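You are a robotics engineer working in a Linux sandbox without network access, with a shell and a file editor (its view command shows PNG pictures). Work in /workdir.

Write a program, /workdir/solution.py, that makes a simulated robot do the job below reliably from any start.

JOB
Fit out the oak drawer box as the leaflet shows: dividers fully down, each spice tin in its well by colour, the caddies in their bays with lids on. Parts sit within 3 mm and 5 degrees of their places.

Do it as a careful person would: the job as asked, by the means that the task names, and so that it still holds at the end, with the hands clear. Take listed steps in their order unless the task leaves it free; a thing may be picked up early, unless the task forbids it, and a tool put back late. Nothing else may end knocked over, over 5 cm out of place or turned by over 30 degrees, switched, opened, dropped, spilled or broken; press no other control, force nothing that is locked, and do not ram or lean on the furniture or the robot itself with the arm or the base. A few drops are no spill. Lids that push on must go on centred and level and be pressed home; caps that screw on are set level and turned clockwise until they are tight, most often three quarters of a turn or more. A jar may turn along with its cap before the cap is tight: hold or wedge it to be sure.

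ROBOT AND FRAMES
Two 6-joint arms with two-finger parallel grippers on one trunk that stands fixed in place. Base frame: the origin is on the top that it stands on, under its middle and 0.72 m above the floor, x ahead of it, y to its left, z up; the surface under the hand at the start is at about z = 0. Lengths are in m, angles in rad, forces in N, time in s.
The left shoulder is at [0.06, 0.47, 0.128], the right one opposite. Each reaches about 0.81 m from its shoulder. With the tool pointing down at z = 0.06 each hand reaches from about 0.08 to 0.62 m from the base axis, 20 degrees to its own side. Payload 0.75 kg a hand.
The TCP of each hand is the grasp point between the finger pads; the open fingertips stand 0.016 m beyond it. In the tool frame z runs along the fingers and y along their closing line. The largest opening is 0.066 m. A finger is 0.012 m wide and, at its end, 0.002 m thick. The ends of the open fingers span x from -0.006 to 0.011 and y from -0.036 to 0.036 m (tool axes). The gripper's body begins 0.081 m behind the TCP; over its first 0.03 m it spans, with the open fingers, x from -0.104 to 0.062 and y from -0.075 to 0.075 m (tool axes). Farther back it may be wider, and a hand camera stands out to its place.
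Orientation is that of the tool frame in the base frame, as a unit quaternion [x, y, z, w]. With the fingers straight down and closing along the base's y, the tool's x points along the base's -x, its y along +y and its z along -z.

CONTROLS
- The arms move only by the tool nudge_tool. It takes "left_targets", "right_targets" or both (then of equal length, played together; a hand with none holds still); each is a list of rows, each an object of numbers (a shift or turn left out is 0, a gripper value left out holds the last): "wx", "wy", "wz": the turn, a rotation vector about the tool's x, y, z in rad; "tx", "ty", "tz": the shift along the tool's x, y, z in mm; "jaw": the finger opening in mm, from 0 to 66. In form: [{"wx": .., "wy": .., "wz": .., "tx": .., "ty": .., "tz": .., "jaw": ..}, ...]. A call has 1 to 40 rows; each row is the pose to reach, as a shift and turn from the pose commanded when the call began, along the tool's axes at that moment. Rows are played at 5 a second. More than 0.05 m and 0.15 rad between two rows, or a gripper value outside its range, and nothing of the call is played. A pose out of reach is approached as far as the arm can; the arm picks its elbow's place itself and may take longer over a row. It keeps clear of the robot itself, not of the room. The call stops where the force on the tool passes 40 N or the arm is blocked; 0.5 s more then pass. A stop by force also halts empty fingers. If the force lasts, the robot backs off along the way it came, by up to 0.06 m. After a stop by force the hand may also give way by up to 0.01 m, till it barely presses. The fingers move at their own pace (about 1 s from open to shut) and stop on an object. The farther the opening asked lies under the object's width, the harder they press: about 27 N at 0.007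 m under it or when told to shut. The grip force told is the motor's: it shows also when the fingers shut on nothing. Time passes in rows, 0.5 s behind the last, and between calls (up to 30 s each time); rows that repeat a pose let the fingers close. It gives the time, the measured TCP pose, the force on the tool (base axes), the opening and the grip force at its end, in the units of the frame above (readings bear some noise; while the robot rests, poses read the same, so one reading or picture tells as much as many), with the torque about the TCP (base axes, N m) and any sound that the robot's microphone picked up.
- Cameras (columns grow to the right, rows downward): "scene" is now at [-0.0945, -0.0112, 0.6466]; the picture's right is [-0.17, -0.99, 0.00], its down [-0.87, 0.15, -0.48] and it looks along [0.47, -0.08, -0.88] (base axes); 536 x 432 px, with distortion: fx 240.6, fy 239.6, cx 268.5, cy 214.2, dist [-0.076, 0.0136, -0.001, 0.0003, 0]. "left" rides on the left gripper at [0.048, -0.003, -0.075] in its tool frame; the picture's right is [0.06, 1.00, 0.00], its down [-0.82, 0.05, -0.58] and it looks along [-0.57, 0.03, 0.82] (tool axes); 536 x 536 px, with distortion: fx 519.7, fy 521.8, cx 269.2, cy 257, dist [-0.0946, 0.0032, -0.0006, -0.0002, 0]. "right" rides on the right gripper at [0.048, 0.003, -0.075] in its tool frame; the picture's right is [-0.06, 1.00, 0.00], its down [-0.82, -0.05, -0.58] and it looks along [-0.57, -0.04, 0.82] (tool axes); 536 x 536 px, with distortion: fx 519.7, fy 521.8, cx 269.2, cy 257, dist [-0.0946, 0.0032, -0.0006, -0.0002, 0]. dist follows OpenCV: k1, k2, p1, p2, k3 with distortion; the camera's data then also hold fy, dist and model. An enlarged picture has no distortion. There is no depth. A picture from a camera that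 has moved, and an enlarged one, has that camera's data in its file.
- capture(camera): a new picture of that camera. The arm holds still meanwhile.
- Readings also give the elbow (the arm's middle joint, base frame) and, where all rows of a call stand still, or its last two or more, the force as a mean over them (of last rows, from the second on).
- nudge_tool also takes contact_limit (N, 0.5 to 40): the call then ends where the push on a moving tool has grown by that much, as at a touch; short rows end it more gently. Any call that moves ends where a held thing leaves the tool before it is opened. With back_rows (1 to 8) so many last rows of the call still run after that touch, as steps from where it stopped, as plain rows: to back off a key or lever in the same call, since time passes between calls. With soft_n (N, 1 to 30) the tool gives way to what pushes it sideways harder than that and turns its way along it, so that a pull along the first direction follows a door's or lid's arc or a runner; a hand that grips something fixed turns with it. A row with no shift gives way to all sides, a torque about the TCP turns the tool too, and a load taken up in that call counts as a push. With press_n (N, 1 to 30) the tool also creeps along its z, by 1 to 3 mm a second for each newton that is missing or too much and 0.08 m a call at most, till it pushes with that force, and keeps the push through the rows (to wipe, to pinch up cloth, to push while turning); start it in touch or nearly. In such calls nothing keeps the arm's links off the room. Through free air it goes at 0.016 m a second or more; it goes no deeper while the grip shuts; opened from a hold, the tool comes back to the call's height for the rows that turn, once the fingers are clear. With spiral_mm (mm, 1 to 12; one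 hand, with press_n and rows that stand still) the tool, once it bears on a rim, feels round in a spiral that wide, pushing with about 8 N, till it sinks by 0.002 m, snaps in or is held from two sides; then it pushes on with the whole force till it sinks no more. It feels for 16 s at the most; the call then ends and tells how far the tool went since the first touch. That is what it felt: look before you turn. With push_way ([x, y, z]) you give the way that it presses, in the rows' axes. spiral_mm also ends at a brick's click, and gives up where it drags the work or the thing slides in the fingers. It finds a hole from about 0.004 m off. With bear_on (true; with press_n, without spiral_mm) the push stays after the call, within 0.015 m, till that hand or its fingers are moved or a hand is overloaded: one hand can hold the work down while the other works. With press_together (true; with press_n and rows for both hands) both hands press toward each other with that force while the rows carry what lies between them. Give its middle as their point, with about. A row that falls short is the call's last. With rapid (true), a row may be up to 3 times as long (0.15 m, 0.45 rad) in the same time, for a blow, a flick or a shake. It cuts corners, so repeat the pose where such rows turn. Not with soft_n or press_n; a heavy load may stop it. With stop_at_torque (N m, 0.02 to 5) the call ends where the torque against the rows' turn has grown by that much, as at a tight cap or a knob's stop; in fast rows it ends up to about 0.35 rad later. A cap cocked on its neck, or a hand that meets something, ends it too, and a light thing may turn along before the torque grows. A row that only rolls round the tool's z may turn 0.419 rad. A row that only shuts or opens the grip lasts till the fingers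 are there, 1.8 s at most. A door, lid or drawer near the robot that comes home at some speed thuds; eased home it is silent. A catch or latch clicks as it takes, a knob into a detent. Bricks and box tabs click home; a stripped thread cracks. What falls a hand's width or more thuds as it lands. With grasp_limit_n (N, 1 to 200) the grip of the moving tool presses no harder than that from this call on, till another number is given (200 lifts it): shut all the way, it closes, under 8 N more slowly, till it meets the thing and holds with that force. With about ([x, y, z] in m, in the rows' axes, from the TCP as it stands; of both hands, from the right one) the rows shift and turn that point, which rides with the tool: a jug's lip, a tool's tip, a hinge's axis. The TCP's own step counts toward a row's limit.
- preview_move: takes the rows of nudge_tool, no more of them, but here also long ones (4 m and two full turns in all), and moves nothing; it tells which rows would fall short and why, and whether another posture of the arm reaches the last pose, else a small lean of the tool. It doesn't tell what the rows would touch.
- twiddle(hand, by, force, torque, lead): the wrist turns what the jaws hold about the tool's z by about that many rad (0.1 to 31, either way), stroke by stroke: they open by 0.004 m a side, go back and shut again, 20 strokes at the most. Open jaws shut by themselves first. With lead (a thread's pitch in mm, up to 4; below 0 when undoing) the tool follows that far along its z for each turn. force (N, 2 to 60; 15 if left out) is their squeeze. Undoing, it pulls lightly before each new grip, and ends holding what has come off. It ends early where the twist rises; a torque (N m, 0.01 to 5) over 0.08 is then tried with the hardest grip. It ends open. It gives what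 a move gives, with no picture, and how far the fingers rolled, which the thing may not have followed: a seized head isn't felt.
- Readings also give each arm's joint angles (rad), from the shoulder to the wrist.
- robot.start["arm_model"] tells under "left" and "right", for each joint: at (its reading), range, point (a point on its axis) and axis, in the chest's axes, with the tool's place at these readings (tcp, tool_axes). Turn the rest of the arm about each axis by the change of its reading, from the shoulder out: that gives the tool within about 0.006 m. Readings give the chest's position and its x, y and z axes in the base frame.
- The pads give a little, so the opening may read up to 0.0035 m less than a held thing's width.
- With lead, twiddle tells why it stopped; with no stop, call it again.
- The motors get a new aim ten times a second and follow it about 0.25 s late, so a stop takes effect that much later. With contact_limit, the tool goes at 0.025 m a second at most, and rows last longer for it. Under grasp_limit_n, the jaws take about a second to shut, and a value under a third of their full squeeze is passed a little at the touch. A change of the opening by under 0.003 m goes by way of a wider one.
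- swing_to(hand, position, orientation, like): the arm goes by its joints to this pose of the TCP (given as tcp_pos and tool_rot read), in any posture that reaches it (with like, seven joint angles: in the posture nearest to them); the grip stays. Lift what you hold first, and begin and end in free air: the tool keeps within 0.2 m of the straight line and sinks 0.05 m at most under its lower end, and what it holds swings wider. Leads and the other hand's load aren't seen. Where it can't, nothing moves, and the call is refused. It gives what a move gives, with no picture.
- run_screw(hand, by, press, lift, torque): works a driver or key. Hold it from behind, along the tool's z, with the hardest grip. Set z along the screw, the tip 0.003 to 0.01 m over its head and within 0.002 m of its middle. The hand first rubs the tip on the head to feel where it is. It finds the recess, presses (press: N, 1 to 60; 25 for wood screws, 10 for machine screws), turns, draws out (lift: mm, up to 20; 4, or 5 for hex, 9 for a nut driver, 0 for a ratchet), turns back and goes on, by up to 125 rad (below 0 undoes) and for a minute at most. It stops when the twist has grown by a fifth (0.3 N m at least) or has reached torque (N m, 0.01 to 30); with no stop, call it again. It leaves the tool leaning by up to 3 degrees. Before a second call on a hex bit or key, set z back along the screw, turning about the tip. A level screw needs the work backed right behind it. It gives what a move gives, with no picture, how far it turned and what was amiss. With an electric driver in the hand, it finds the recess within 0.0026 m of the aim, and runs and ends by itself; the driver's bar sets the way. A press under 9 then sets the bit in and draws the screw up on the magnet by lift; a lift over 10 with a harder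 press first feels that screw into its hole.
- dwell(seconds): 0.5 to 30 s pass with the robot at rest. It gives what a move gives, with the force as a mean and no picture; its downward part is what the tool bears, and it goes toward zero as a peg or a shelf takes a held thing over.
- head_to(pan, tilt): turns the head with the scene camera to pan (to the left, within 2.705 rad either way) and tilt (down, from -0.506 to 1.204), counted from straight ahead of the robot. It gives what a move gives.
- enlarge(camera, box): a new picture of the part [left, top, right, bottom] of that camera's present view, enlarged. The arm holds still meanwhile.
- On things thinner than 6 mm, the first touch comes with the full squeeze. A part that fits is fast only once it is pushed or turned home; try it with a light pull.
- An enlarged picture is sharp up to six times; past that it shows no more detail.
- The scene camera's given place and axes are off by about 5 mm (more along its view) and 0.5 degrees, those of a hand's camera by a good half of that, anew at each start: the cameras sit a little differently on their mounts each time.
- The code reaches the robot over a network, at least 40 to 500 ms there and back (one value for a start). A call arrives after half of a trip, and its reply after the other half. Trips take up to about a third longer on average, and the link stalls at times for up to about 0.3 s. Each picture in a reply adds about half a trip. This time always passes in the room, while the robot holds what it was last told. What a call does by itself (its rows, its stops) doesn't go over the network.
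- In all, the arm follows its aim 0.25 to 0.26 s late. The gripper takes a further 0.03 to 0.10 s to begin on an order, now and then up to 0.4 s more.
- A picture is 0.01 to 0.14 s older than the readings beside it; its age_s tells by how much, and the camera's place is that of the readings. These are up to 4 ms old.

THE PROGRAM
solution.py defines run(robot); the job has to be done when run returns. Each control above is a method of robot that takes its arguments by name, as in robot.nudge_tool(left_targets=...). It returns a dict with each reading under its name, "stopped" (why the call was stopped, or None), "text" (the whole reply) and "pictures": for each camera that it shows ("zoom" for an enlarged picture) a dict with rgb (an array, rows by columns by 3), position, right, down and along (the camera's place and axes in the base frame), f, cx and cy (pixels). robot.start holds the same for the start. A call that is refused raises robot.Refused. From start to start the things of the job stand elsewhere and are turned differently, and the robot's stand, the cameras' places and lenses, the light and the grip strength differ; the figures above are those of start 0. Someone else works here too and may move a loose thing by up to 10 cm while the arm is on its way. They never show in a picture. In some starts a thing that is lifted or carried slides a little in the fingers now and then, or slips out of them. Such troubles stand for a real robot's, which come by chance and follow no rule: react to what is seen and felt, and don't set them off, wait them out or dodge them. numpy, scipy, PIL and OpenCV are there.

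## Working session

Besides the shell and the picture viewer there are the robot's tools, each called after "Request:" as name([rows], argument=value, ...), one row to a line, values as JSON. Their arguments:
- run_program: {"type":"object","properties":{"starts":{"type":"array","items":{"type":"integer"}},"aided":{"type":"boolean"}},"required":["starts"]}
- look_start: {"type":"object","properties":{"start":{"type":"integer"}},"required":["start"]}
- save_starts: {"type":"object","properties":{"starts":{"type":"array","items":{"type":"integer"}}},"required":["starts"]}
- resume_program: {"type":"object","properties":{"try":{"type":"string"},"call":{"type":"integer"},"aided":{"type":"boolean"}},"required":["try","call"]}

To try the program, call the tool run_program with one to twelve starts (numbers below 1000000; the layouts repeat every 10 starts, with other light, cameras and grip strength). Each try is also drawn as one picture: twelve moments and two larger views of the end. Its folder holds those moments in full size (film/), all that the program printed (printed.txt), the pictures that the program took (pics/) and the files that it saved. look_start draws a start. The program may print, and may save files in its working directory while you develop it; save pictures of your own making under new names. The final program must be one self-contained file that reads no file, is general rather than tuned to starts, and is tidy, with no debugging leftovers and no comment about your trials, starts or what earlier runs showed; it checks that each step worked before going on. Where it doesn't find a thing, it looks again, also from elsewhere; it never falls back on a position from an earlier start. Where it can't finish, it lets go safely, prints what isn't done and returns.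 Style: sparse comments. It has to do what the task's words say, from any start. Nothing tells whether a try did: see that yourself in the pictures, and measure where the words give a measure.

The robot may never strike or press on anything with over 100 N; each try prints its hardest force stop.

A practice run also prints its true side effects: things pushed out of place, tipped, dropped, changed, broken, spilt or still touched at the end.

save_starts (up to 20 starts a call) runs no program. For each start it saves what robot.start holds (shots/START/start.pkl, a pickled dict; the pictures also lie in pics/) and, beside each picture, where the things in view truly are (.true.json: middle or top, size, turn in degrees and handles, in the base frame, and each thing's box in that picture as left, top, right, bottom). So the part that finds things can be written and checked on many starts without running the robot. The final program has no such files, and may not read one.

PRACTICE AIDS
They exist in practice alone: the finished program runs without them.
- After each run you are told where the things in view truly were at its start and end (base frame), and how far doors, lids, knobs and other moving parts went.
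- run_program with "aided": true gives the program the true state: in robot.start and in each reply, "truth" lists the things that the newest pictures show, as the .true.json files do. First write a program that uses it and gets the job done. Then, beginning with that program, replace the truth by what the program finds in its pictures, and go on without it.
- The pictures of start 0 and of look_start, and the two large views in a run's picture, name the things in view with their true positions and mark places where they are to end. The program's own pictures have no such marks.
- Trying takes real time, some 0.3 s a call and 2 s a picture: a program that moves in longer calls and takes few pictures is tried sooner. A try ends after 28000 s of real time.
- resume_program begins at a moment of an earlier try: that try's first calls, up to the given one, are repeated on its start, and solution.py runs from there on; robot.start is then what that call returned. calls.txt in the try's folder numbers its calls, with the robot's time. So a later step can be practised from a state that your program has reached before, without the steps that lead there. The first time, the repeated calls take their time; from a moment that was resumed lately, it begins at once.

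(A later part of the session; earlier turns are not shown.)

```bash
cd /workdir && cat src/h_job.py; cat hooks.py pre.py build.sh lg.sh crop.py edit.py
```

```text
# ---------------------------------------------------------------- paths

def eased(rows):
    s = np.arange(1, rows + 1) / rows
    return 0.5 * s + 0.25 * (1 - np.cos(math.pi * s))


def line(A, B, step=0.02):
    d = gap(B, A)
    rows = math.ceil(max(np.linalg.norm(d[:3]) / step, np.linalg.norm(d[3:]) / 0.07, 1e-6))
    return [moved(A, d * s) for s in eased(rows)]


def arc(arm, A, B):
    """A level swing about the shoulder that turns the tool the way its wrist allows."""
    qa, qb = arm.joints(A), arm.joints(B)
    if qa is None or qb is None:
        raise Trouble(f"out of the {arm.name} arm's reach")
    yaw = qb[0] - qa[0] - qb[5] + qa[5]
    yaw += wrap(yaw_of(B @ inv(A)) - yaw)
    tilt = rotvec((rz(-yaw) @ B @ inv(A))[:3, :3])
    wrists = [T[:3, 3] - HAND * T[:3, 2] - SHOULDER[arm.name] for T in (A, B)]
    a, b = [np.array([math.hypot(w[0], w[1]), math.atan2(w[1], w[0]), T[2, 3]]) for w, T in zip(wrists, (A, B))]

    def at(s):
        r, bearing, z = a + (b - a) * s
        R = rz(yaw * s)[:3, :3] @ rot(tilt * s) @ A[:3, :3]
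        p = SHOULDER[arm.name] + (r * math.cos(bearing), r * math.sin(bearing), 0) + HAND * R[:, 2]
        return pose((p[0], p[1], z), R)

    steps = np.array([apart(at(s), at(s + 0.1)) for s in np.arange(10) / 10]).max(0) * 10
    return [at(s) for s in eased(max(1, math.ceil(max(steps / (0.022, 0.085)))))]


def wiggled(path, axes, size):
    """The path with the hand rocking about the wrist, by size (x, y, and yaw at 0.1 m) in the given axes."""
    out = []
    for i, H in enumerate(path):
        fade = min(1.0, (i + 1) / 3, (len(path) - 1 - i) / 3)
        x, y, yaw = fade * np.asarray(size) * np.sin(2 * math.pi * i / np.array([7.0, 9.5, 5.5]))
        wrist = H[:3, 3] - HAND * H[:3, 2]
        out.append(pose(wrist, rot(axes @ (y / 0.23, -x / 0.23, yaw / 0.1))) @ pose(-wrist) @ H)
    return out


def hinged(spread, thing):
    """Covariance of a held thing's pose from deviations about the fingertips."""
    x, y, z = thing.local[:3, 3] - (PAD_X, 0, 0.6 * TIP)
    A = np.eye(6)
    A[:3, 3:] = [[0, z, -y], [-z, 0, x], [y, -x, 0]]
    return A @ np.diag(np.square(spread)) @ A.T


# ---------------------------------------------------------------- the job

# A part goes in by stages. Waypoints are offsets from its place in the box's axes: x, y, z in mm and a
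# tilt in degrees. It passes one edge with room to spare, then leans on that side to pass the opposite one.
Stage = namedtuple("Stage", "waypoints wiggle look")
HOME = Stage([(0, 0, -3, 0)], None, True)
INTO_GROOVES = Stage([(0, 1.5, 62, 2.2), (0, 1.5, 53.5, 2.2), (0, -2.5, 53, 2.2), (0, -2.5, 44, 0.8)], (1.2, 0, 0.8), True)


def stages(kind, goal):
    if kind == "dark":
        return [INTO_GROOVES, HOME]
    if kind == "cross":
        return [INTO_GROOVES, Stage([(0, 0, 24, 0), (0, 0, 12, 0)], (0.7, 0.7, 0), False), HOME]
    if kind == "twin":
        return [Stage([(1.5, 0, 58, 0), (1.5, 0, 46, 0)], (0, 1.2, 0), False),
                Stage([(-2, 0, 43, 0), (-2, 0, 39, 0), (-2, 0, 36, 0), (-2, 0, 32, 0)], (0, 1.2, 1.0), True), HOME]
    if kind == "rack":
        return [Stage([(-3, 2.5, 62, 2.2), (-3, 2.5, 53.5, 2.2), (-3, -3, 53, 2.2), (-3, -3, 45.5, 0.5)], (0, 0, 0), False),
                Stage([(3.5, 0, 44, 0), (3.5, 0, 32, 0)], (0, 0, 0.6), True), HOME]
    if kind == "caddy":
        x = 3 * (goal[0, 3] < GROOVES[0] * MM)
        return [Stage([(x, -3, 59, 0), (x, -3, 46, 0)], None, False),
                Stage([(-x, 3, 44, 0), (-x, 3, 38, 0), (-x, 3, 32, 0)], (1.2, 0, 1.0), False), HOME]
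    if kind == "tin":
        return [Stage([(0, 0, 26, 0), (0, 0, 20, 0), (0, 0, 14, 0)], (1.0, 1.0, 0), False), HOME]
    return [Stage([(0, 0, 10, 0), (0, 0, 4, 0), (0, 0, -2, 0)], (1.0, 1.0, 1.0), True)]


FINGERTIP = np.array([[0, 0, TIP]])
IN_HAND = np.array([1.5 * MM, 0.5 * MM, 1.5 * MM, 0.02, 0.04, 0.02])


class Job:
    def __init__(self, robot):
        self.world = World(robot)
        self.box = self.world.box

    def travel(self, arm, B, jaw=None, rest=2):
        """Up to cruising height, across, and down to B."""
        held = [t for t in self.world.parts if t.parent is arm]
        low = corners(held[0].shape, held[0].local) if held else FINGERTIP
        A = arm.at()
        up, over = [raised(T, max(0.0, CRUISE - 0.01 - apply(T, low)[:, 2].min())) for T in (A, B)]
        arm.follow(line(A, up, 0.012) + arc(arm, up, over) + line(over, B, 0.012), jaw, rest)

    def park(self, arm):
        """Out of the way, with the hand camera on the box."""
        p = np.array([0.24, SHOULDER[arm.name][1], 0.27])
        bearing = math.atan2(*(self.box.at()[:3, 3] - p)[1::-1])
        H = shift(*p) @ rz(bearing) @ DOWN @ ry(-0.35)
        empty = all(t.parent is not arm for t in self.world.parts)
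        if max(apart(arm.at(), H)) > 0.05:
            self.travel(arm, H, rest=1)
        if empty and arm.jaw < OPEN:
            arm.grip(OPEN, 2)

    def settle(self, arm, H, points, tolerance, tries=3):
        for _ in range(tries):
            miss = apply(arm.at(), points) - apply(H, points)
            if np.abs(miss * (1, 1, 0.5)).max() < tolerance:
                break
            arm.follow([H], free=False)

    def calibrate(self, arm):
        """Finds where the hand camera sits and how the joints are off, from a few views of the box."""
        centre = self.box.at()[:3, 3] + (0, 0, 0.03)
        bearing = math.atan2(*(centre - SHOULDER[arm.name])[1::-1])
        side = math.copysign(1, SHOULDER[arm.name][1])
        shots = []
        for swivel, pitch, jaw in ((-0.6, 0.3, OPEN), (0.0, 0.1, 0.05), (0.6, 0.3, OPEN)):
            for lean, distance in ((0, 0.3), (0.1, 0.32), (0.2, 0.34), (0.3, 0.4)):
                R = rz(bearing + side * swivel) @ DOWN @ ry(-pitch - lean)
                H = shift(*centre) @ R @ pose(-distance * arm.camera[:3, 2] - arm.camera[:3, 3])
                if strain(arm, H) < 0.3:
                    self.travel(arm, raised(H, max(0.0, 0.13 - H[2, 3])), jaw)
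                    shots.append((arm.picture(), arm.q, arm.width))
                    break

        def fingers(width):
            return lambda p: [("finger", FINGERS[k], inv(p["camera"]) @ shift(y=k * width / 2), SNUG) for k in (-1, 1)]

        fit = Fit({"camera": Unknown(arm.camera, [2 * MM] * 3 + [0.004] * 3)}, [(p, fingers(w)) for p, _, w in shots])
        if fit.solve(2):
            arm.camera = fit.poses["camera"]
        good = 0
        for picture, arm.q, arm.width in shots:
            fit = self.world.fit([(picture, arm)], {arm: arm.spread()}, 3 if good else 8)
            if fit and fit.support()[1] > 0.55:
                self.world.accept(fit)
                good += 1
        self.park(arm)
        if good < 2:
            raise Trouble(f"the {arm.name} hand camera did not make out the box")

    def pick(self, arm, thing, grasp):
        world = self.world
        H = thing.at() @ grasp.T
        above = raised(H, max(0.03, 0.1 - H[2, 3]))
        view = shift(*(above[:3, :3] @ (0.025, 0, -0.03))[:2]) @ above
        if strain(arm, view) == math.inf or clearance(BODY_POINTS, view, world.fixtures) < 0.02:
            view = above
        self.travel(arm, view, OPEN)
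        others = sorted((t for t in world.things() if t.parent is None and t not in (thing, self.box, world.stand)),
                        key=lambda t: apart(t.at(), H)[0])[:3]
        fit = world.fit([(arm.picture(), arm)], {arm: arm.spread(), **{t: t.spread for t in [thing] + others}}, 2)
        if not fit or fit.quality(thing.name) < 0.4:
            raise Trouble("it is not where it was")
        if any(fit.support(t.name)[0] > 40 and fit.quality(t.name) < 0.25 for t in others):
            raise Trouble("something near it has moved")
        world.accept(fit)
        H = thing.at() @ grasp.T
        above, near = raised(H, above[2, 3] - H[2, 3]), raised(H, 0.03)
        arm.follow(line(arm.at(), above) + line(above, near), grasp.wide)
        self.settle(arm, near, FINGERTIP, 2 * MM)
        arm.follow(line(near, H, 0.008))
        self.close(arm, thing, grasp)

    def close(self, arm, thing, grasp):
        T = thing.at()
        if apart(arm.at(), T @ grasp.T)[0] > 7 * MM:
            raise Trouble("the fingers met something")
        self.settle(arm, T @ grasp.T, FINGERTIP, 1.2 * MM)
        arm.grip(max(0.0, grasp.width - 12 * MM), 3)
        if not -4.2 * MM < arm.width - grasp.width < 5 * MM:
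            raise Trouble("the grip missed")
        d = gap(inv(arm.at()) @ T @ grasp.T, np.eye(4)) * (1, 0, 1, 0, 1, 0)
        thing.parent, thing.local, thing.grasp = arm, moved(np.eye(4), d) @ inv(grasp.T), grasp

    def measure(self, arm, thing, area):
        """Finds hand, held part and box in the pictures of all three cameras."""
        world, other = self.world, self.world.other(arm)
        area = np.r_[corners(thing.shape, thing.at(), 0.04), corners(thing.shape, area, 0.04)]
        close_by = apart(other.at(), thing.at())[0] < 0.2
        views = [(arm.picture(), arm), (world.zoom(area),), (other.picture(None if close_by else area), other)]
        for scale, effort in ((1, 3), (4, 10)):
            fit = world.fit(views, {arm: arm.spread(), other: other.spread(), thing: hinged(IN_HAND * scale, thing),
                                    self.box: level(0.3 * MM * scale ** 2, 0.002 * scale ** 2)}, effort)
            if fit and fit.quality(thing.name) > 0.5 and (fit.support("box")[0] < 60 or fit.quality("box") > 0.45):
                return world.accept(fit)
        raise Trouble("lost sight of it or of the box")

    def offsets(self, thing, T):
        """How far the corners of the part's underside are from where they would be at T."""
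        feet = corners(thing.shape, np.eye(4))[:4]
        return apply(thing.at(), feet) - apply(T, feet)

    def waypoint(self, thing, x, y, z, tilt):
        return self.box.at() @ moved(thing.goal, np.array([x * MM, y * MM, z * MM, tilt * DEG, 0, 0]))

    def pass_stage(self, arm, thing, stage, vigour):
        """Tries one stage; True if the part got to its end."""
        poses = [self.waypoint(thing, *w) @ inv(thing.local) for w in stage.waypoints]
        arm.follow(line(arm.at(), poses[0], 0.006), free=False)
        if len(poses) > 1:
            self.settle(arm, poses[0], corners(thing.shape, thing.local)[:4], 1.2 * MM, 2)
            path = [H for A, B in zip(poses, poses[1:]) for H in line(A, B, (0.7 if stage.wiggle else 3) * MM)]
            arm.follow(wiggled(path, self.box.at()[:3, :3], np.array(stage.wiggle or (0, 0, 0)) * vigour * MM), free=False)
        x, y, z, tilt = stage.waypoints[-1]
        lag = self.offsets(thing, self.waypoint(thing, x, y, max(z, 0), tilt))[:, 2].max()
        if stage.look or lag > 3 * MM:
            self.measure(arm, thing, self.box.at() @ thing.goal)
            lag = self.offsets(thing, self.waypoint(thing, x, y, max(z, 0), tilt))[:, 2].max()
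        return lag < (4.5 * MM if z > 0 else 2.2 * MM)

    def lower_in(self, arm, thing):
        route = stages(thing.kind, thing.goal)
        x, y, z, tilt = route[0].waypoints[0]
        self.travel(arm, self.waypoint(thing, x, y, 72 if thing.kind == "tin" else z + 10, tilt) @ inv(thing.local))
        self.measure(arm, thing, self.box.at() @ thing.goal)
        for stage in route:
            if not any(self.pass_stage(arm, thing, stage, vigour) for vigour in (1, 1.5, 2, 1, 2.5)):
                raise Trouble("it did not go in")

    def set_down(self, arm, thing, T):
        self.travel(arm, raised(T, 0.02) @ inv(thing.local))
        self.measure(arm, thing, T)
        arm.follow(line(arm.at(), raised(T, -2 * MM) @ inv(thing.local), 0.004), free=False)

    def let_go(self, arm, thing, parent):
        thing.put(thing.at(), parent)
        arm.follow([arm.at()], rest=0)
        arm.grip(thing.grasp.loose, 2)
        self.park(arm)

    def check(self, thing):
        world = self.world
        area = corners(thing.shape, thing.at(), 0.05)
        views = [(world.zoom(area),)] + [(arm.picture(area), arm) for arm in world.arms]
        spreads = {thing: level(0.7 * MM, 0.01, 2 * MM, 0.015), self.box: level(0.5 * MM, 0.003)}
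        fit = world.fit(views, {**spreads, **{arm: arm.spread() for arm in world.arms}}, 2)
        if not fit or fit.quality(thing.name) < 0.4:
            raise Trouble("it is not where it was put")
        world.accept(fit)
        distance, angle = apart(thing.local, thing.goal)
        thing.done = distance < 2.6 * MM and angle < 4 * DEG

    def open_goals(self, thing):
        world = self.world
        if thing.kind == "tin":
            return [world.rack.local @ inv(world.rack.goal) @ PLACES["tin"][world.tins.index(thing)]]
        goals = PLACES[thing.kind]
        if thing.kind == "lid":
            goals = [shift(*c.local[:2, 3], goals[0][2, 3]) @ rz(yaw_of(c.local)) for c in world.caddies]
        return [g for g in goals if not any(t.done and t.kind == thing.kind and apart(t.goal, g)[0] < 0.01 for t in world.parts)]

    def fit_part(self, thing):
        plan = Planner(self.world, thing).plan(self.open_goals(thing), not thing.stops)
        arm, grasp = plan.first
        if thing.parent is not arm:
            self.pick(arm, thing, grasp)
        if plan.meeting is not None:
            self.hand_over(thing, arm, plan.meeting, *plan.last)
            arm = plan.last[0]
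        if plan.stop is not None:
            self.set_down(arm, thing, plan.stop)
            thing.stops += 1
            self.let_go(arm, thing, None)
            return
        thing.goal = plan.goal
        self.lower_in(arm, thing)
        self.let_go(arm, thing, self.box)
        self.check(thing)

    def hand_over(self, thing, giver, meeting, taker, grasp):
        hold = thing.grasp
        self.travel(giver, meeting @ inv(thing.local))
        view = meeting @ grasp.T @ shift(z=-0.05)
        wait = homeward(taker, view, 0.12)
        self.travel(taker, wait, OPEN, 0)
        taker.follow(line(wait, view))
        self.measure(giver, thing, meeting)
        H = thing.at() @ grasp.T
        near = H @ shift(z=-0.035)
        taker.follow(line(taker.at(), near), grasp.wide)
        taker.follow(line(near, H, 0.008))
        self.close(taker, thing, grasp)
        giver.grip(hold.wide, 3)
        A = giver.at()
        B = A @ shift(z=-0.05)
        giver.follow(line(A, B, 0.012) + line(B, homeward(giver, B, 0.12)), rest=0)
        self.park(giver)

    def recover(self, thing, trouble):
        world = self.world
        if isinstance(trouble, Dropped):
            thing.parent = thing.local = None
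        for arm in world.arms:
            if thing.parent is not arm and arm.jaw < arm.width:
                arm.grip(min(OPEN, arm.width + 8 * MM), 3)
            self.park(arm)
        world.refresh(thing)

    def begin(self):
        for arm in self.world.arms:
            arm.swing(shift(0.2, 1.1 * SHOULDER[arm.name][1], 0.26) @ DOWN)
        self.world.survey()
        for arm in self.world.arms:
            self.calibrate(arm)


def run(robot):
    job = Job(robot)
    job.begin()
    for thing in job.world.parts:
        for _ in range(5):
            try:
                if thing.local is None:
                    raise Trouble("not found")
                job.fit_part(thing)
            except Trouble as trouble:
                print(f"{thing.name}: {str(trouble)[:70]}")
                job.recover(thing, trouble)
            if thing.done:
                break
        else:
            print("not done:", thing.name)
            if thing in job.world.dividers or thing.parent in job.world.arms or thing.kind in ("rack", "caddy"):
                return


# ======================= development hooks
import time as _t, pickle as _pk, os as _os, traceback as _tb, copy as _cp
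np.set_printoptions(precision=1,suppress=True,linewidth=220)
_S=dict(n=0,t0=_t.time(),rt=0,truth={},log=None,world=None,pics=0,calls=0)
def LOG(*a):
    if _S['log'] is None: _S['log']=open('log.txt','w')
    print(f"{_S['calls']:4d}",*a,file=_S['log'],flush=True)
def _f(v,k=1000,p=1): return '('+' '.join(f'{x*k:.{p}f}' for x in np.ravel(v))+')'
def _d(d): return _f(d[:3])+_f(d[3:],1/DEG)
class _Rec:
    def __init__(s,r): s.r=r; s.start=r.start; s.Refused=r.Refused
    def __getattr__(s,n):
        def f(**k):
            r=getattr(s.r,n)(**k); _S['calls']+=1; _S['rt']=r.get('time_s',_S['rt']); _S['pics']+=len(r.get('pictures') or ())
            if 'time_s' in r and 'left_ft_force' in r: _S['last']=r
            if r.get('truth'): _S['truth']=r['truth']
            if r.get('stopped'): LOG('STOPPED',r['stopped'])
            for l in r['text'].split('\n'):
                if any(w in l.lower() for w in('sound','heard','click','thud','microph')): LOG('SOUND',l[:150])
            return r
        return f
def _wrap(cls,name,before=None,after=None):
    old=getattr(cls,name)
    def f(self,*a,**k):
        x=before(self,*a,**k) if before else None
        r=old(self,*a,**k)
        if after: after(self,r,x,*a,**k)
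        return r
    setattr(cls,name,f)
def _overlay(f):
    ims=[]
    for v,(pic,_) in enumerate(f.views):
        im=np.zeros((536,536,3),np.uint8); im[:pic.height]=pic.rgb
        uv=f.uv+f.normal*(f.J@(f.u-f.origin))[:,None]
        for p,ok,n in zip(uv[f.view==v],f.agrees[f.view==v],f.names[f.view==v]):
            cv2.circle(im,tuple(np.rint(p).astype(int).tolist()),1,((0,255,0) if n in f.unknowns and n!='box' else (0,200,255)) if ok else (255,0,255),-1)
        ims.append(im)
    im=np.hstack(ims); cv2.putText(im,str(_S['n']),(3,16),0,.6,(255,255,0),2)
    cv2.imwrite(f"f{_S['n']:03d}.jpg",im[...,::-1],[1,88])
def _state(w):
    return dict(things={t.name:(t.parent and t.parent.name,t.local,t.done,t.goal) for t in w.things()},arms={a.name:{k:_cp.deepcopy(getattr(a,k)) for k in('q','width','error','slack','camera')} for a in w.arms},tint=w.tint,head=w.head.cam)
def _pic(p): return dict(png=cv2.imencode('.jpg',p.rgb,[1,97])[1],cam=p.cam,focal=p.focal,centre=p.centre,dist=p.dist)
def _fit(w,f,t0,views,spreads,effort=1,**k):
    if len(views[0])==1 and views[0][0].focal[0]<620: return
    _S['n']+=1
    _pk.dump((_state(w),[(_pic(v[0]),)+tuple(a.name for a in v[1:]) for v in views],{x.name:s for x,s in spreads.items()},effort,_S['truth']),open(f"f{_S['n']:03d}.pkl",'wb'))
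    if f is None: LOG('   fit',_S['n'],'NONE'); return
    _overlay(f)
    o=[]
    for n,u in f.unknowns.items():
        d=gap(f.poses[n],u.T)
        o.append(n[:5]+(_d(d) if n!='box' else _f(d[:2])+_f(d[5:],1/DEG))+(''if n in('left','right') else '['+' '.join('%d:%.0f'%(f.support(n,v)[0],100*f.support(n,v)[1]) for v in range(len(views)))+' q%.0f]'%(100*f.quality(n))))
    LOG('   fit',_S['n'],' '.join(o),'%.1fs'%(_t.time()-t0))
_wrap(World,'fit',lambda *a,**k:_t.time(),_fit)
def _follow(a,r,x,path,jaw=None,rest=2,free=True,**k):
    _pk.dump((a.name,x,[a.joints(H) for H in path],rest,free,a.q),open('moves.pkl','ab'))
    if rest and VERBOSE: LOG('   ',a.name[0],'move',len(path),'err',_d(gap(a.at(),path[-1])),'q',_f(a.q-a.joints(path[-1]),p=0),'F',_f(_S['last'][a.name+'_ft_force'],1,0),'w%.1f'%(a.width*1e3))
_wrap(Arm,'follow',lambda a,*x,**k:(a.q,a.drag.copy()),_follow)
_wrap(Arm,'grip',None,lambda a,r,x,jaw,*k:LOG('   ',a.name[0],'grip %.1f -> %.1f  %.0fN'%(jaw*1e3,a.width*1e3,_S['last'][a.name+'_grip_force'])))
def _gs(hold):
    a,g=hold; tip=apply(g.T,[PAD_X,0,TIP])*1e3; return f"{a.name[0].upper()}({tip[0]:.0f},{tip[1]:.0f},{tip[2]:.0f}|{math.degrees(math.asin(g.T[2,0])):.0f})"
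_wrap(Planner,'plan',lambda s,*a:_t.time(),lambda s,r,t0,*a:LOG('PLAN',s.thing.name,_gs(r.first),'' if r.meeting is None else _f(r.meeting[:3,3],p=0)+'%.0f '%(yaw_of(r.meeting)/DEG)+_gs(r.last),'' if r.stop is None else 'STOP'+_f(r.stop[:3,3],p=0),'cost %.1f %.1fs'%(r.cost,_t.time()-t0),'real %.0f robot %.0f'%(_t.time()-_S['t0'],_S['rt'])))
_wrap(Job,'recover',lambda j,thing,tr:LOG('TROUBLE',thing.name,repr(tr)[:120],[_f(a.at()[:3,3],p=0) for a in j.world.arms]))
_wrap(Job,'pass_stage',None,lambda j,r,x,arm,thing,st,v:LOG('  STAGE',st.waypoints[-1][2],v,'ok' if r else 'BLOCKED',_where(j,thing).split('est')[0]))
def _where(j,thing):
    if thing.goal is None: return ''
    s='off'+_d(gap(inv(j.box.at()@thing.goal)@thing.at(),np.eye(4)))
    c=corners(thing.shape,thing.at()).mean(0); T=[t for t in _S['truth'] or () if np.linalg.norm(np.array(t['centre'])-c)<.02 and 'box' not in t['name']]; B=[t for t in _S['truth'] or () if 'box' in t['name']]
    if T and B:
        t=min(T,key=lambda t:np.linalg.norm(np.array(t['centre'])-c)); b=B[0]; G=shift(*b['centre'][:2],.002)@rz(b['yaw']*DEG)@shift(0,-.0245)@thing.goal
        s+=' est-true'+_f(apply(inv(j.box.at()@thing.goal),c)-apply(inv(G),t['centre']))
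    return s
_wrap(Job,'measure',None,lambda j,r,x,arm,thing,*a,**k:LOG('  MEAS',_where(j,thing)))
_wrap(Job,'check',None,lambda j,r,x,thing,*a,**k:LOG('  CHECK',thing.name,thing.done,_where(j,thing)))
_wrap(World,'survey',None,lambda w,r,x:LOG('SURVEY',' '.join(t.name[:3]+_f(t.at()[:3,3],p=0) for t in w.things()),'fix',_d(gap(w.head_fix,np.eye(4)))))
VERBOSE=True
_run=run
def run(robot):
    try: _run(_Rec(robot))
    except Exception: LOG(_tb.format_exc()); print(_tb.format_exc()[-300:])
    print('real %.0f robot %.0f pics %d calls %d'%(_t.time()-_S['t0'],_S['rt'],_S['pics'],_S['calls']))
import glob as _g
for _f in sorted(_g.glob('/workdir/src/*.py'))+['/workdir/dev.py']: exec(compile(open(_f).read(),_f,'exec'))
def kind_of(n): return {'oak drawer box':'box','dark grooved divider':'dark','twin slot divider':'twin','cross divider':'cross','dark spice rack':'rack','oak caddy':'caddy','caddy lid':'lid'}.get(n,'tin')
def tpose(t):
    k=kind_of(t['name']); T=shift(*t['centre'][:2],t['foot_top_z'][0])@rz(t['yaw']*DEG)
    return T@shift(0,-.0245) if k=='box' else T@rz(-math.pi/2) if k=='twin' else T
class FakeRobot: start=pickle.load(open('/workdir/shots/0/start.pkl','rb'))
def unpic(d):
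    p=Picture(dict(rgb=cv2.imdecode(d['png'],1),position=d['cam'][:3,3],right=d['cam'][:3,0],down=d['cam'][:3,1],along=d['cam'][:3,2],f=d['focal'][0],fy=d['focal'][1],cx=d['centre'][0]+.5,cy=d['centre'][1]+.5,dist=d['dist'])); return p
def replay(run,n):
    st,views,spreads,effort,truth=pickle.load(open(glob.glob(f'/workdir/runs/{run}/f{n:03d}.pkl')[0],'rb'))
    w=World(FakeRobot()); N={x.name:x for x in w.arms+[w.box,w.stand]+w.parts}; w.N=N; w.tint=st['tint']; w.truth=truth
    w.head=Picture(FakeRobot.start['pictures']['scene']); w.head.cam=st['head']
    for k,(p,l,d,g) in st['things'].items(): t=N[k]; t.parent=N.get(p); t.local=l; t.done=d; t.goal=g
    for k,d in st['arms'].items(): N[k].__dict__.update(d)
    return w,[(unpic(v[0]),)+tuple(N[a] for a in v[1:]) for v in views],{N[k]:s for k,s in spreads.items()},effort
#!/bin/sh
cd /workdir; cat src/*.py $@ > solution.py; python -m pyflakes solution.py 2>/dev/null | grep -v "redefinition\|unused" ; python -c "import ast;ast.parse(open('solution.py').read())"; wc -l solution.py
#!/bin/sh
# lg.sh run from to [pattern]
awk -v a=$2 -v b=$3 '$1>=a && $1<=b' /workdir/runs/$1*/log.txt | grep -E "${4:-.}" | sed 's/  */ /g; s/-0\.0/0/g; s/\([( ]\)0\.0/\10/g' | cut -c1-${5:-200}
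from PIL import Image; import numpy as np,sys,glob
from mont import mont
# crop.py cols run:file:x0,y0,x1,y1 ...
def c(f,b,g=.75):
    im=Image.open(f).convert('RGB'); im=im.crop(b) if b else im; k=480/max(im.size)
    a=np.array(im.resize((int(im.width*k),int(im.height*k)),Image.BICUBIC)); return (255*(a/255)**g).astype(np.uint8)
ims=[]
for a in sys.argv[2:]:
    p=a.split(':'); f=(glob.glob(f'runs/{p[0]}/pics/{p[1]}*.png')+glob.glob(f'runs/{p[0]}/{p[1]}*g'))[0]
    ims.append(c(f,tuple(map(int,p[2].split(','))) if len(p)>2 else None))
mont(ims,'tmp/a.png',int(sys.argv[1]))
def sub(path,*pairs):
    s=open(path).read()
    for a,b in pairs:
        assert s.count(a)==1,(path,s.count(a),a)
        s=s.replace(a,b)
    open(path,'w').write(s)
def cut(path,a,b,new):
    s=open(path).read(); assert s.count(a)==1,(path,s.count(a),a); i=s.index(a); j=s.index(b,i+len(a)) if b else len(s)
    open(path,'w').write(s[:i]+new+s[j:])
```

```bash
cd /workdir && ls runs/ && ls runs/009_start5 | grep -v '^f[0-9]' && ls runs/009_start5/film && cat dev.py | head -40
```

```text
002_start1
003_start4
004_start0
005_start16
005_start2
005_start5
006_start4
007_start20
007_start21
007_start22
007_start23
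007_start24
007_start25
007_start26
007_start27
007_start28
007_start29
008_start0
008_start2
009_start0
009_start2
009_start4
009_start5
010_start4
010_start5
011_start4
012_start4
013_start4
014_start4
015_start4
calls.txt
film
film.png
log.txt
moves.pkl
pics
printed.txt
solution.py
00_0s.png
01_39s.png
02_86s.png
03_157s.png
04_225s.png
05_321s.png
06_457s.png
07_638s.png
08_888s.png
09_1058s.png
10_1240s.png
11_1450s.png
import pickle, json, time, sys, glob
import numpy as np, cv2
sys.path.insert(0,"/workdir"); from mont import mont
np.set_printoptions(precision=2,suppress=True,linewidth=200)
def draw(pic,items,scale=1,spacing=3):
    im=cv2.resize(pic.rgb,None,fx=scale,fy=scale,interpolation=cv2.INTER_CUBIC)
    solids=[i[1:] for i in items]
    for name,shape,T,g in items:
        if name is None: continue
        P,uv,t,tag=visible_edges(pic,shape,T,solids,spacing)
        for p in np.rint((uv+.5)*scale-.5).astype(int): im[p[1],p[0]]=(0,255,255)
    return im
def drawfit(f,view,scale=1):
    pic=f.views[view][0]
    im=cv2.resize(pic.rgb,None,fx=scale,fy=scale,interpolation=cv2.INTER_CUBIC)
    uv=f.uv+f.normal*(f.J@(f.u-f.origin))[:,None]
    for p,ok in zip(uv[f.view==view],f.agrees[f.view==view]):
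        cv2.circle(im,tuple(np.rint((p+.5)*scale-.5).astype(int).tolist()),1,(0,255,0) if ok else (255,0,255),-1)
    return im
def text(im,s,y=14):
    cv2.putText(im,s,(3,y),0,.5,(0,0,0),3); cv2.putText(im,s,(3,y),0,.5,(255,255,0),1); return im
def point_at(shape,tags,eye):
    k=np.floor(tags).astype(int); t=tags-k; out=np.zeros((len(k),3)); nl=len(shape.lines); nr=len(shape.rings)
    if nl:
        L=np.array(shape.lines); m=k<nl; out[m]=L[k[m],0]+t[m,None]*(L[k[m],1]-L[k[m],0])
    for i,(r,y,z) in enumerate(shape.rings):
        m=k==nl+i; out[m]=np.c_[r*np.cos(2*np.pi*t[m]),y+r*np.sin(2*np.pi*t[m]),z+0*t[m]]
    for i,(r,z0,z1) in enumerate(shape.rods):
        sp=math.acos(min(1,r/math.hypot(*eye[:2])))
        for j,a in enumerate(math.atan2(eye[1],eye[0])+np.array([-sp,sp])):
            m=k==nl+nr+2*i+j; out[m]=np.c_[r*math.cos(a)+0*t[m],r*math.sin(a)+0*t[m],z0+t[m]*(z1-z0)]
    return out
def adjust(fits,SH,build,D,free,widths,prior=3.):
    """SH: dict name->shape used by layouts; build(D)->dict"""
    D0=dict(D)
    for width in widths:
        SH.update(build(D)); alt=[build({**D,k:D[k]+.01}) for k in free]
        A=np.eye(len(free))/prior**2; b=np.array([D0[k]-D[k] for k in free])/prior**2; keep=[]; tot=[]
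        for f in fits:
            if not f.linearise(f.u,6,int(4*width+4)): continue
```

View /workdir/start0/pics/000_scene.png

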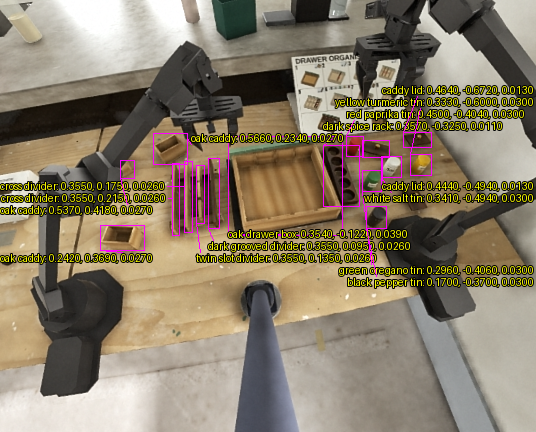

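View /workdir/runs/009_start5/film.png

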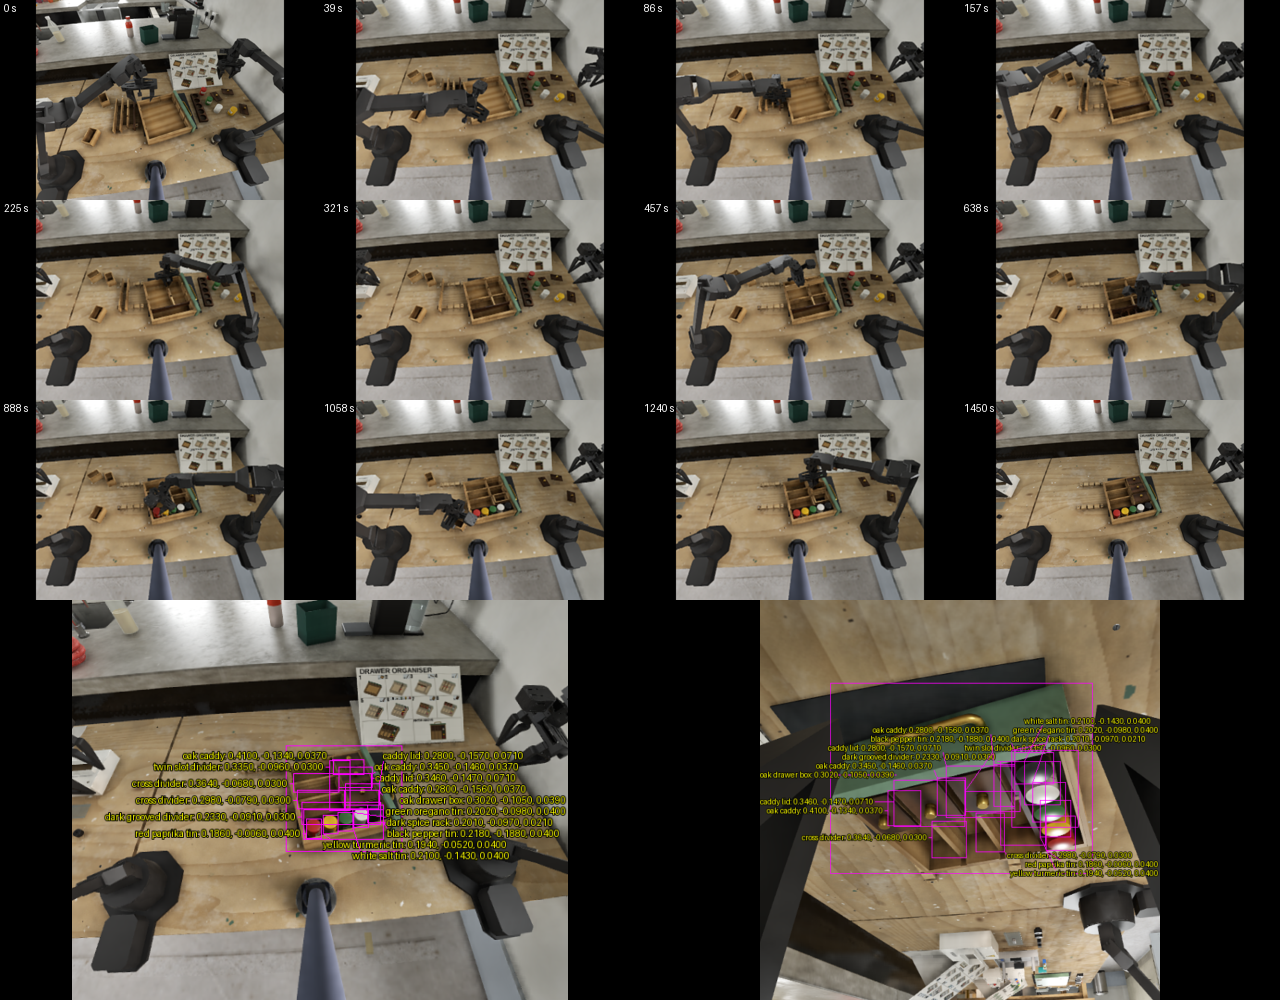

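```bash
cd /workdir && cat runs/009_start5/printed.txt; ./lg.sh 009_start5 0 130 'PLAN|STAGE|MEAS|CHECK|move|grip' 150
```

```text
cross divider 2: it did not go in
rack: stopped in row 10 (right hand): the held thing left the tool; the comm
white tin: it is not where it was
real 1323 robot 1447 pics 264 calls 606
 21 l move 32 err (0.6 -1.2 -0.1)(0 -0.3 0) q (-3 3 -4 5 -2 -3) F (-1 0 -1) w65.9
 23 l move 10 err (0.1 -0.3 -0.8)(0.1 0 0.2) q (-1 3 -2 1 1 -4) F (-2 3 -3) w50.0
 25 l move 10 err (-0.7 0.1 0.5)(0.2 0.1 0.1) q (-1 1 -4 -1 7 -1) F (-1 -2 0) w65.9
 28 l move 39 err (-0.5 0.1 -0.2)(-0.1 0 -0.1) q (2 -1 1 -1 1 4) F (-1 -1 -2) w65.9
 29 r move 22 err (-0.1 0.1 1.6)(-0.1 -0.2 0.3) q (2 -2 -4 -3 5 -2) F (-0 -1 -1) w65.9
 31 r move 10 err (-0.9 0.8 1.6)(0.2 -0.1 0) q (4 -3 -2 -0 0 4) F (0 -0 1) w50.0
 33 r move 10 err (0.1 0.1 -0.6)(-0.3 -0.1 0.1) q (1 3 -1 -3 3 -0) F (0 1 -0) w65.9
 35 r move 27 err (1.6 0.4 0.4)(0.1 -0.3 -0.1) q (2 2 -2 3 -5 2) F (1 -0 -2) w65.9
 35 PLAN dark divider L(0,-64,15|-10) cost 2.1 0.4s real 62 robot 72
 36 l move 32 err (-0.4 -0.4 0.8)(-0.1 0 -0.1) q (-1 -2 -0 0 0 1) F (-0 2 -1) w65.9
 38 l move 4 err (0.4 0.3 0.6)(0 0.1 0.3) q (2 -0 -2 -2 4 -1) F (0 1 -2) w30.0
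 39 l move 4 err (-0.3 -0.2 0.7)(0 0.1 0.1) q (-0 -1 -2 -1 4 -0) F (-1 0 -0) w30.0
 40 l grip 0 -> 6.9 30N
 41 l move 27 err (-0.8 0.3 -0.2)(0 0 -0.3) q (-1 -2 4 -1 -2 5) F (0 -0 -1) w6.9
 44 MEAS off(-1.2 1.4 71.5)(2.6 1.6 -0.1) est-true(0.2 0.8 0.4)
 45 l move 2 err (-1.0 0.5 -0.2)(0.2 0 -0.1) q (-2 -0 0 3 3 -2) F (0 2 -1) w6.9
 46 l move 30 err (1.5 -1.5 1.0)(-0.4 -0.1 0) q (2 1 -4 -1 -5 3) F (3 -6 0) w6.9
 49 MEAS off(-0.4 -0.3 45.9)(1.4 0.1 0) est-true(-0.4 0.7 -0.1)
 49 STAGE 44 1 ok off(-0.4 -0.3 45.9)(1.4 0.1 0) 
 50 l move 8 err (1.0 1.2 2.6)(-0.2 -0.3 -0.1) q (1 -9 7 3 -4 2) F (-1 4 -1) w6.9
 53 MEAS off(-0.7 0.2 0.5)(-0.1 0.2 0.1) est-true(-0.6 1.7 -0.5)
 53 STAGE -3 1 ok off(-0.7 0.2 0.5)(-0.1 0.2 0.1) 
 55 l grip 13.0 -> 12.8 0N
 57 l move 45 err (0.6 0.6 -0.6)(0 0 -0.1) q (2 3 0 0 -1 4) F (0 0 -1) w12.8
 58 l grip 66.0 -> 65.5 0N
 61 CHECK dark divider True off(0.1 0 -0.2)(0.1 0.7 0.1) est-true(0.1 0.4 -0.2)
 61 PLAN twin divider L(0,56,15|10) (360 0 105)-20 R(0,-56,15|10) cost 4.9 2.0s real 114 robot 130
 62 l move 35 err (0 -0.4 -0.5)(0.1 0.1 -0.2) q (-1 4 -5 -0 4 2) F (-2 2 -2) w65.5
 64 l move 4 err (-0.5 1.3 0.2)(0.1 0.1 0.1) q (1 -4 7 0 -1 0) F (2 -1 1) w29.6
 65 l move 4 err (-0.4 0.5 -0.2)(-0.2 0 0.1) q (1 -4 8 -3 -6 1) F (0 -0 -0) w29.6
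 66 l grip 0 -> 7.1 31N
 67 l move 24 err (-0.2 1.9 1.6)(-0.3 -0.4 0) q (2 -15 20 1 -14 4) F (0 0 -1) w7.1
 70 r move 6 err (1.5 0.3 0.5)(0 -0.1 -0.2) q (-2 3 -6 -1 2 3) F (-0 -0 -0) w65.9
 73 MEAS 
 74 r move 1 err (1.0 -0.3 0.2)(0 0 0) q (-2 1 -2 0 1 -2) F (0 -2 -2) w30.0
 75 r move 5 err (0.2 -0.5 0.8)(0 -0.1 0.1) q (-0 -2 1 -2 0 -1) F (0 0 -0) w30.0
 76 r grip 0 -> 7.1 31N
 77 l grip 30.0 -> 30.2 0N
 79 l move 35 err (1.9 0.1 0.8)(0.1 -0.2 0.3) q (-2 4 -5 -0 -4 -6) F (1 0 0) w30.2
 80 l grip 66.0 -> 65.9 0N
 81 r move 28 err (0.1 -0.9 -1.5)(-0.2 0.1 0.1) q (-1 1 4 -1 -1 -3) F (-4 -4 0) w7.1
 84 MEAS off(-0.9 1.6 68.3)(0.6 0.3 -0.1) est-true(-1.1 0.4 0.3)
 85 r move 2 err (0.5 0.3 -0.8)(0 0 0.1) q (-0 3 -3 -1 -0 -2) F (4 3 -0) w7.1
 86 r move 18 err (0.2 -0.6 -2.9)(-0.2 0.1 0.2) q (-0 4 3 -2 -3 -3) F (5 5 1) w7.1
 86 STAGE 46 1 ok off(-0.9 1.4 43.2)(0.1 0.2 0.2) 
 87 r move 1 err (-1.3 0.2 0.8)(0 0.1 0.1) q (2 -2 1 1 2 0) F (-4 -3 0) w7.1
 88 r move 1 err (-1.2 0.3 2.3)(0 0.1 0) q (2 -2 -4 1 7 2) F (-3 -4 -0) w7.1
 89 r move 1 err (-1.2 0.2 1.4)(0 0.1 0.1) q (2 -2 -1 1 4 0) F (-3 -1 -1) w7.1
 90 r move 17 err (-0.8 -0.8 -3.2)(-0.3 0.4 -0.1) q (-0 5 3 1 1 1) F (1 2 1) w7.1
 93 MEAS off(0.1 -0.3 29.0)(0.4 0.4 0) est-true(-0.7 0.6 0)
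 93 STAGE 32 1 ok off(0.1 -0.3 29.0)(0.4 0.4 0) 
 94 r move 6 err (0.3 0.4 3.3)(0 -0.1 0) q (0 -2 -7 -1 8 2) F (-4 -4 2) w7.1
 97 MEAS off(0.4 -0.6 0.2)(-0.1 0.3 -0.1) est-true(-1.4 0.7 0.2)
 97 STAGE -3 1 ok off(0.4 -0.6 0.2)(-0.1 0.3 -0.1) 
 99 r grip 13.0 -> 13.2 0N
 101 r move 42 err (0.2 -0.6 -0.9)(0 -0.1 -0.1) q (-3 0 3 -0 -3 -3) F (1 -0 1) w13.2
 102 r grip 66.0 -> 65.9 0N
 105 CHECK twin divider True off(0.5 -0.4 0.2)(0 0.2 -0.2) est-true(-1.4 0.9 0.2)
 105 PLAN cross divider 1 L(0,-28,15|-10) cost 1.1 0.6s real 216 robot 243
 106 l move 25 err (0.3 -0.5 -1.4)(0.2 0.1 0) q (-0 6 -3 0 1 0) F (0 -2 1) w65.9
 108 l move 4 err (-0.1 -2.3 0.9)(0 0 0) q (-4 3 -8 0 5 -3) F (0 -1 1) w30.0
 109 l move 1 err (-0.1 -0.8 -0.2)(-0.1 0 0) q (-1 1 -1 -1 -1 -1) F (1 0 1) w30.0
 110 l move 4 err (0.1 0.7 -0.8)(0 0 0.1) q (1 1 3 1 -2 -3) F (-0 1 -1) w30.0
 111 l grip 0 -> 7.3 31N
 112 l move 27 err (0.5 0.2 -0.6)(0 0.1 0) q (2 1 1 -2 -1 2) F (-1 2 -1) w7.3
 115 MEAS off(-0.3 3.1 71.7)(2.5 1.3 0.1) est-true(0.2 1.0 0.7)
 116 l move 2 err (0.3 1.2 -1.4)(0.1 0 0) q (1 -3 9 1 -5 1) F (-2 2 -1) w7.3
 117 l move 1 err (0.3 0.2 -0.8)(0.1 0.1 0) q (1 2 -2 -1 2 1) F (0 -1 -0) w7.3
 118 l move 31 err (-0.8 -1.5 4.3)(-0.6 -0.3 -0.4) q (-2 -7 -1 -0 -3 5) F (1 -0 -1) w7.3
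 121 MEAS off(0.9 -0.1 49.2)(2.9 0.5 -0.5) est-true(0.6 0.9 0.2)
 121 STAGE 44 1 BLOCKED off(0.9 -0.1 49.2)(2.9 0.5 -0.5) 
 122 l move 3 err (0.2 1.0 -0.5)(0 -0.2 0.1) q (-0 -6 12 4 -9 -2) F (-2 4 -2) w7.3
 123 l move 31 err (0.4 -1.8 2.3)(-0.4 -0.3 -0.2) q (-1 -0 -6 2 -2 1) F (4 -9 2) w7.3
 126 MEAS off(-0.3 -0.3 46.7)(1.3 0.4 -0.1) est-true(0.4 1.0 -0.3)
 126 STAGE 44 1.5 ok off(-0.3 -0.3 46.7)(1.3 0.4 -0.1) 
 127 l move 4 err (0.4 -0.4 3.7)(-0.5 -0.4 0) q (-0 -9 5 2 -6 -0) F (2 -5 -0) w7.3
 128 l move 1 err (-0.4 0.4 1.0)(-0.2 -0.1 -0.1) q (-0 -7 10 0 -7 2) F (3 -7 1) w7.3
 129 l move 18 err (0.1 0.6 -0.2)(0.1 -0.1 -0.1) q (-0 -2 3 3 -1 1) F (-2 4 -4) w7.3
 129 STAGE 12 1 ok off(-0.2 -0.6 11.8)(-0.1 0.2 -0.1) 
 130 l move 3 err (-0.1 0 3.2)(-0.1 -0.1 -0.1) q (-0 -4 -3 1 6 1) F (1 -2 3) w7.3
```

```bash
cd /workdir && for r in 009_start0 009_start2 009_start5; do echo == $r; ./lg.sh $r 150 999 'PLAN|STAGE|TROUBLE' 70 | awk '/PLAN/{printf "\n%s %s %s %s: ",$1,$3,$4,$5} /STAGE/{printf "%s%s ",$3,($5=="ok"?"+":"X")} /TROUBLE/{printf "TROUBLE "}'; echo; done; ./lg.sh 009_start5 290 345 'PLAN|STAGE|MEAS|CHECK|move|grip' 120
```

```text
== 009_start0

156 cross divider 2: 44+ 12+ -3+ 
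202 rack R(0,0,6|-0) cost: 45.5+ 32+ -3+ 
234 black tin R(0,0,38|20): 14+ -3+ 
256 white tin R(0,0,38|20): 14+ -3X -3+ 
284 green tin R(0,0,38|20): 14+ -3+ 
308 yellow tin R(0,0,38|20): 14+ -3+ 
331 red tin R(0,0,46|20): TROUBLE 
347 red tin R(0,0,46|20): 14X 14X 14X 14X 14X TROUBLE 
387 red tin R(0,0,46|20): 14+ -3X -3X -3X -3X -3X TROUBLE 
420 red tin R(0,0,46|20): 14+ -3X -3X -3X -3X -3X TROUBLE 
453 red tin R(0,0,46|20): 14+ -3X -3X -3X -3X -3X TROUBLE 
== 009_start2
45.5+ 32+ -3+ 
176 black tin R(0,0,46|10): 14+ -3+ 
198 white tin R(0,0,38|10): 14+ -3+ 
220 green tin R(0,0,38|10): 14+ -3+ 
243 yellow tin R(0,0,38|10): 14+ -3+ 
265 red tin R(0,0,46|10): 14X 14+ -3+ TROUBLE 
300 caddy 1 L(0,0,43|-0): 46+ 32+ -3+ 
326 caddy 2 L(0,42,43|-10): 46+ 32+ -3+ 
352 caddy 3 L(8,42,43|10): 46+ 32+ -3+ 
382 lid 1 R(0,0,13|-0): -2+ 
404 lid 2 R(2,-0,15|-20): TROUBLE 
420 lid 2 R(2,-0,15|-20): TROUBLE 
430 lid 2 R(2,-0,15|-20): TROUBLE 
439 lid 2 R(2,-0,15|-20): TROUBLE 
448 lid 2 R(2,-0,15|-20): TROUBLE 
== 009_start5
44X 44X 44X 44X 44X TROUBLE 
189 cross divider 2: 44X 44+ 12+ -3+ 
221 rack R(0,0,6|-0) cost: TROUBLE 
234 rack R(0,0,6|-0) cost: 45.5+ 32+ -3+ 
265 black tin R(0,0,42|20): 14+ -3+ 
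287 white tin R(0,0,38|20): TROUBLE 
295 white tin R(0,0,38|20): 14+ -3+ 
318 green tin R(0,0,38|20): 14+ -3+ 
343 yellow tin R(0,0,38|10): 14+ -3+ 
368 red tin R(0,0,42|-20): 14X 14+ -3+ 
399 caddy 1 L(0,0,43|-20): 
415 caddy 1 R(26,0,43|-0): 46+ 32+ -3+ 
443 caddy 2 L(0,0,43|-0): 
457 caddy 2 R(0,-42,43|-0): 46+ 32+ -3+ 
486 caddy 3 L(0,0,43|-0): 
501 caddy 3 R(0,-42,43|-0): 46+ 32+ -3+ 
529 lid 1 R(0,0,13|-0): -2+ 
553 lid 2 R(-1,-1,14|10): -2X -2X -2+ 
585 lid 3 R(-1,-1,14|10): -2+ 
 290 r move 21 err (-0.8 -2.1 0)(0.4 -0.3 -0.1) q (-21 -2 3 8 3 -18) F (0 1 -1) w65.5
 295 PLAN white tin R(0,0,38|20) cost 1.1 2.2s real 659 robot 670
 296 r move 19 err (1.5 0.2 0.2)(0.2 -0.4 0.1) q (-1 -1 -1 -0 -5 -3) F (1 0 -2) w65.5
 298 r move 2 err (0.3 0.2 0.6)(0.2 0 0) q (-1 -1 -1 2 1 -2) F (1 1 -1) w61.5
 299 r move 4 err (0.2 -0.4 -0.1)(0.1 0.1 0) q (-2 1 -1 1 1 -2) F (2 1 -2) w61.5
 300 r grip 28.0 -> 38.2 31N
 301 r move 25 err (-0.2 -0.6 -1.7)(-0.4 -0.2 -0.1) q (2 2 4 -5 -2 6) F (1 2 -2) w38.2
 304 MEAS off(-0.2 -2.1 69.9)(-1.1 0.5 -0.3) est-true(-0.9 -0.9 -1.3)
 305 r move 8 err (0.8 -0.4 -0.9)(-0.2 -0.4 0.1) q (2 2 1 -7 -1 3) F (0 2 -1) w38.2
 306 r move 1 err (0.4 -0.4 0.7)(-0.1 -0.3 0.2) q (2 -2 1 -5 1 1) F (1 1 -1) w38.2
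 307 r move 18 err (0.2 -0.9 -1.4)(-0.2 -0.2 0.2) q (2 1 4 -5 -3 -0) F (-0 1 -2) w38.2
 307 STAGE 14 1 ok off(-0.3 -1.1 12.6)(-0.3 0 0.2) 
 308 r move 3 err (0.8 0.3 2.6)(-0.1 -0.3 0.1) q (2 -2 -6 -6 8 2) F (0 1 -2) w38.2
 311 MEAS off(1.7 0.6 -2.1)(0 -0.3 0) est-true(-0.8 -0.1 -2.2)
 311 STAGE -3 1 ok off(1.7 0.6 -2.1)(0 -0.3 0) 
 313 r grip 45.0 -> 45.4 0N
 314 r move 38 err (0.4 -1.5 0.4)(0.5 -0.3 -0.2) q (-17 1 0 9 2 -13) F (1 0 -2) w45.4
 315 r grip 66.0 -> 65.9 0N
 318 CHECK white tin True off(1.3 -0.5 -0.3)(0.8 0 0) est-true(-1.2 -0.2 -0.5)
 318 PLAN green tin R(0,0,38|20) cost 1.1 1.7s real 707 robot 726
 319 r move 19 err (-0.7 -0.2 -0.8)(0.2 0.3 0.1) q (-2 1 2 3 1 -4) F (-1 0 -1) w65.9
 321 r move 2 err (0.5 -0.6 1.1)(0.2 0.1 0.1) q (-3 -0 -4 1 4 -6) F (-0 -0 -1) w61.9
 322 r move 4 err (0.4 0.1 1.4)(0.2 -0.3 0.2) q (-1 -5 0 2 -1 -5) F (2 0 -1) w61.9
 323 r grip 28.0 -> 38.2 31N
 324 r move 30 err (-0.9 -0.7 -1.5)(-0.2 -0.4 0) q (5 -2 8 -7 -5 6) F (-0 -0 -1) w38.2
 327 MEAS off(0 -1.8 70.3)(-1.2 -0.4 -0.3) est-true(-0.9 -0.4 -0.9)
 328 r move 8 err (-1.4 -1.2 -0.9)(-0.4 -0.3 0.3) q (5 -1 6 -6 -1 2) F (-0 1 -2) w38.2
 329 r move 1 err (-1.6 -0.6 -0.8)(-0.3 -0.4 0.3) q (7 -1 5 -8 -2 4) F (1 1 -2) w38.2
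 330 r move 1 err (-0.9 -1.0 -0.7)(-0.2 -0.2 0.2) q (3 -1 5 -4 -1 1) F (0 0 -2) w38.2
 331 r move 18 err (0.4 -1.1 -1.7)(-0.3 -0.4 0.2) q (2 1 4 -8 -3 2) F (1 3 -2) w38.2
 331 STAGE 14 1 ok off(-0.3 -1.6 12.3)(-0.5 -0.1 0.2) 
 332 r move 3 err (0.7 -0.5 1.9)(-0.4 -0.5 0.3) q (3 -1 -5 -10 8 2) F (1 0 2) w38.2
 335 MEAS off(-0.4 -0.7 -2.1)(0 0.3 0.2) est-true(-1.7 -0.3 -2.3)
 335 STAGE -3 1 ok off(-0.4 -0.7 -2.1)(0 0.3 0.2) 
 337 r grip 45.0 -> 45.1 0N
 339 r move 41 err (-0.2 -1.4 1.6)(0.1 -0.5 0.2) q (-12 -3 -3 4 3 -15) F (1 1 -1) w45.1
 340 r grip 66.0 -> 65.9 0N
 343 CHECK green tin True off(0.1 -1.1 -0.6)(0.3 0.9 0.2) est-true(-1.0 -0.9 -0.7)
 343 PLAN yellow tin R(0,0,38|10) cost 1.0 1.7s real 755 robot 784
 344 r move 23 err (0 0 -0.4)(0.5 0.1 0.1) q (-6 4 -1 6 1 -10) F (1 -1 -1) w65.9
```

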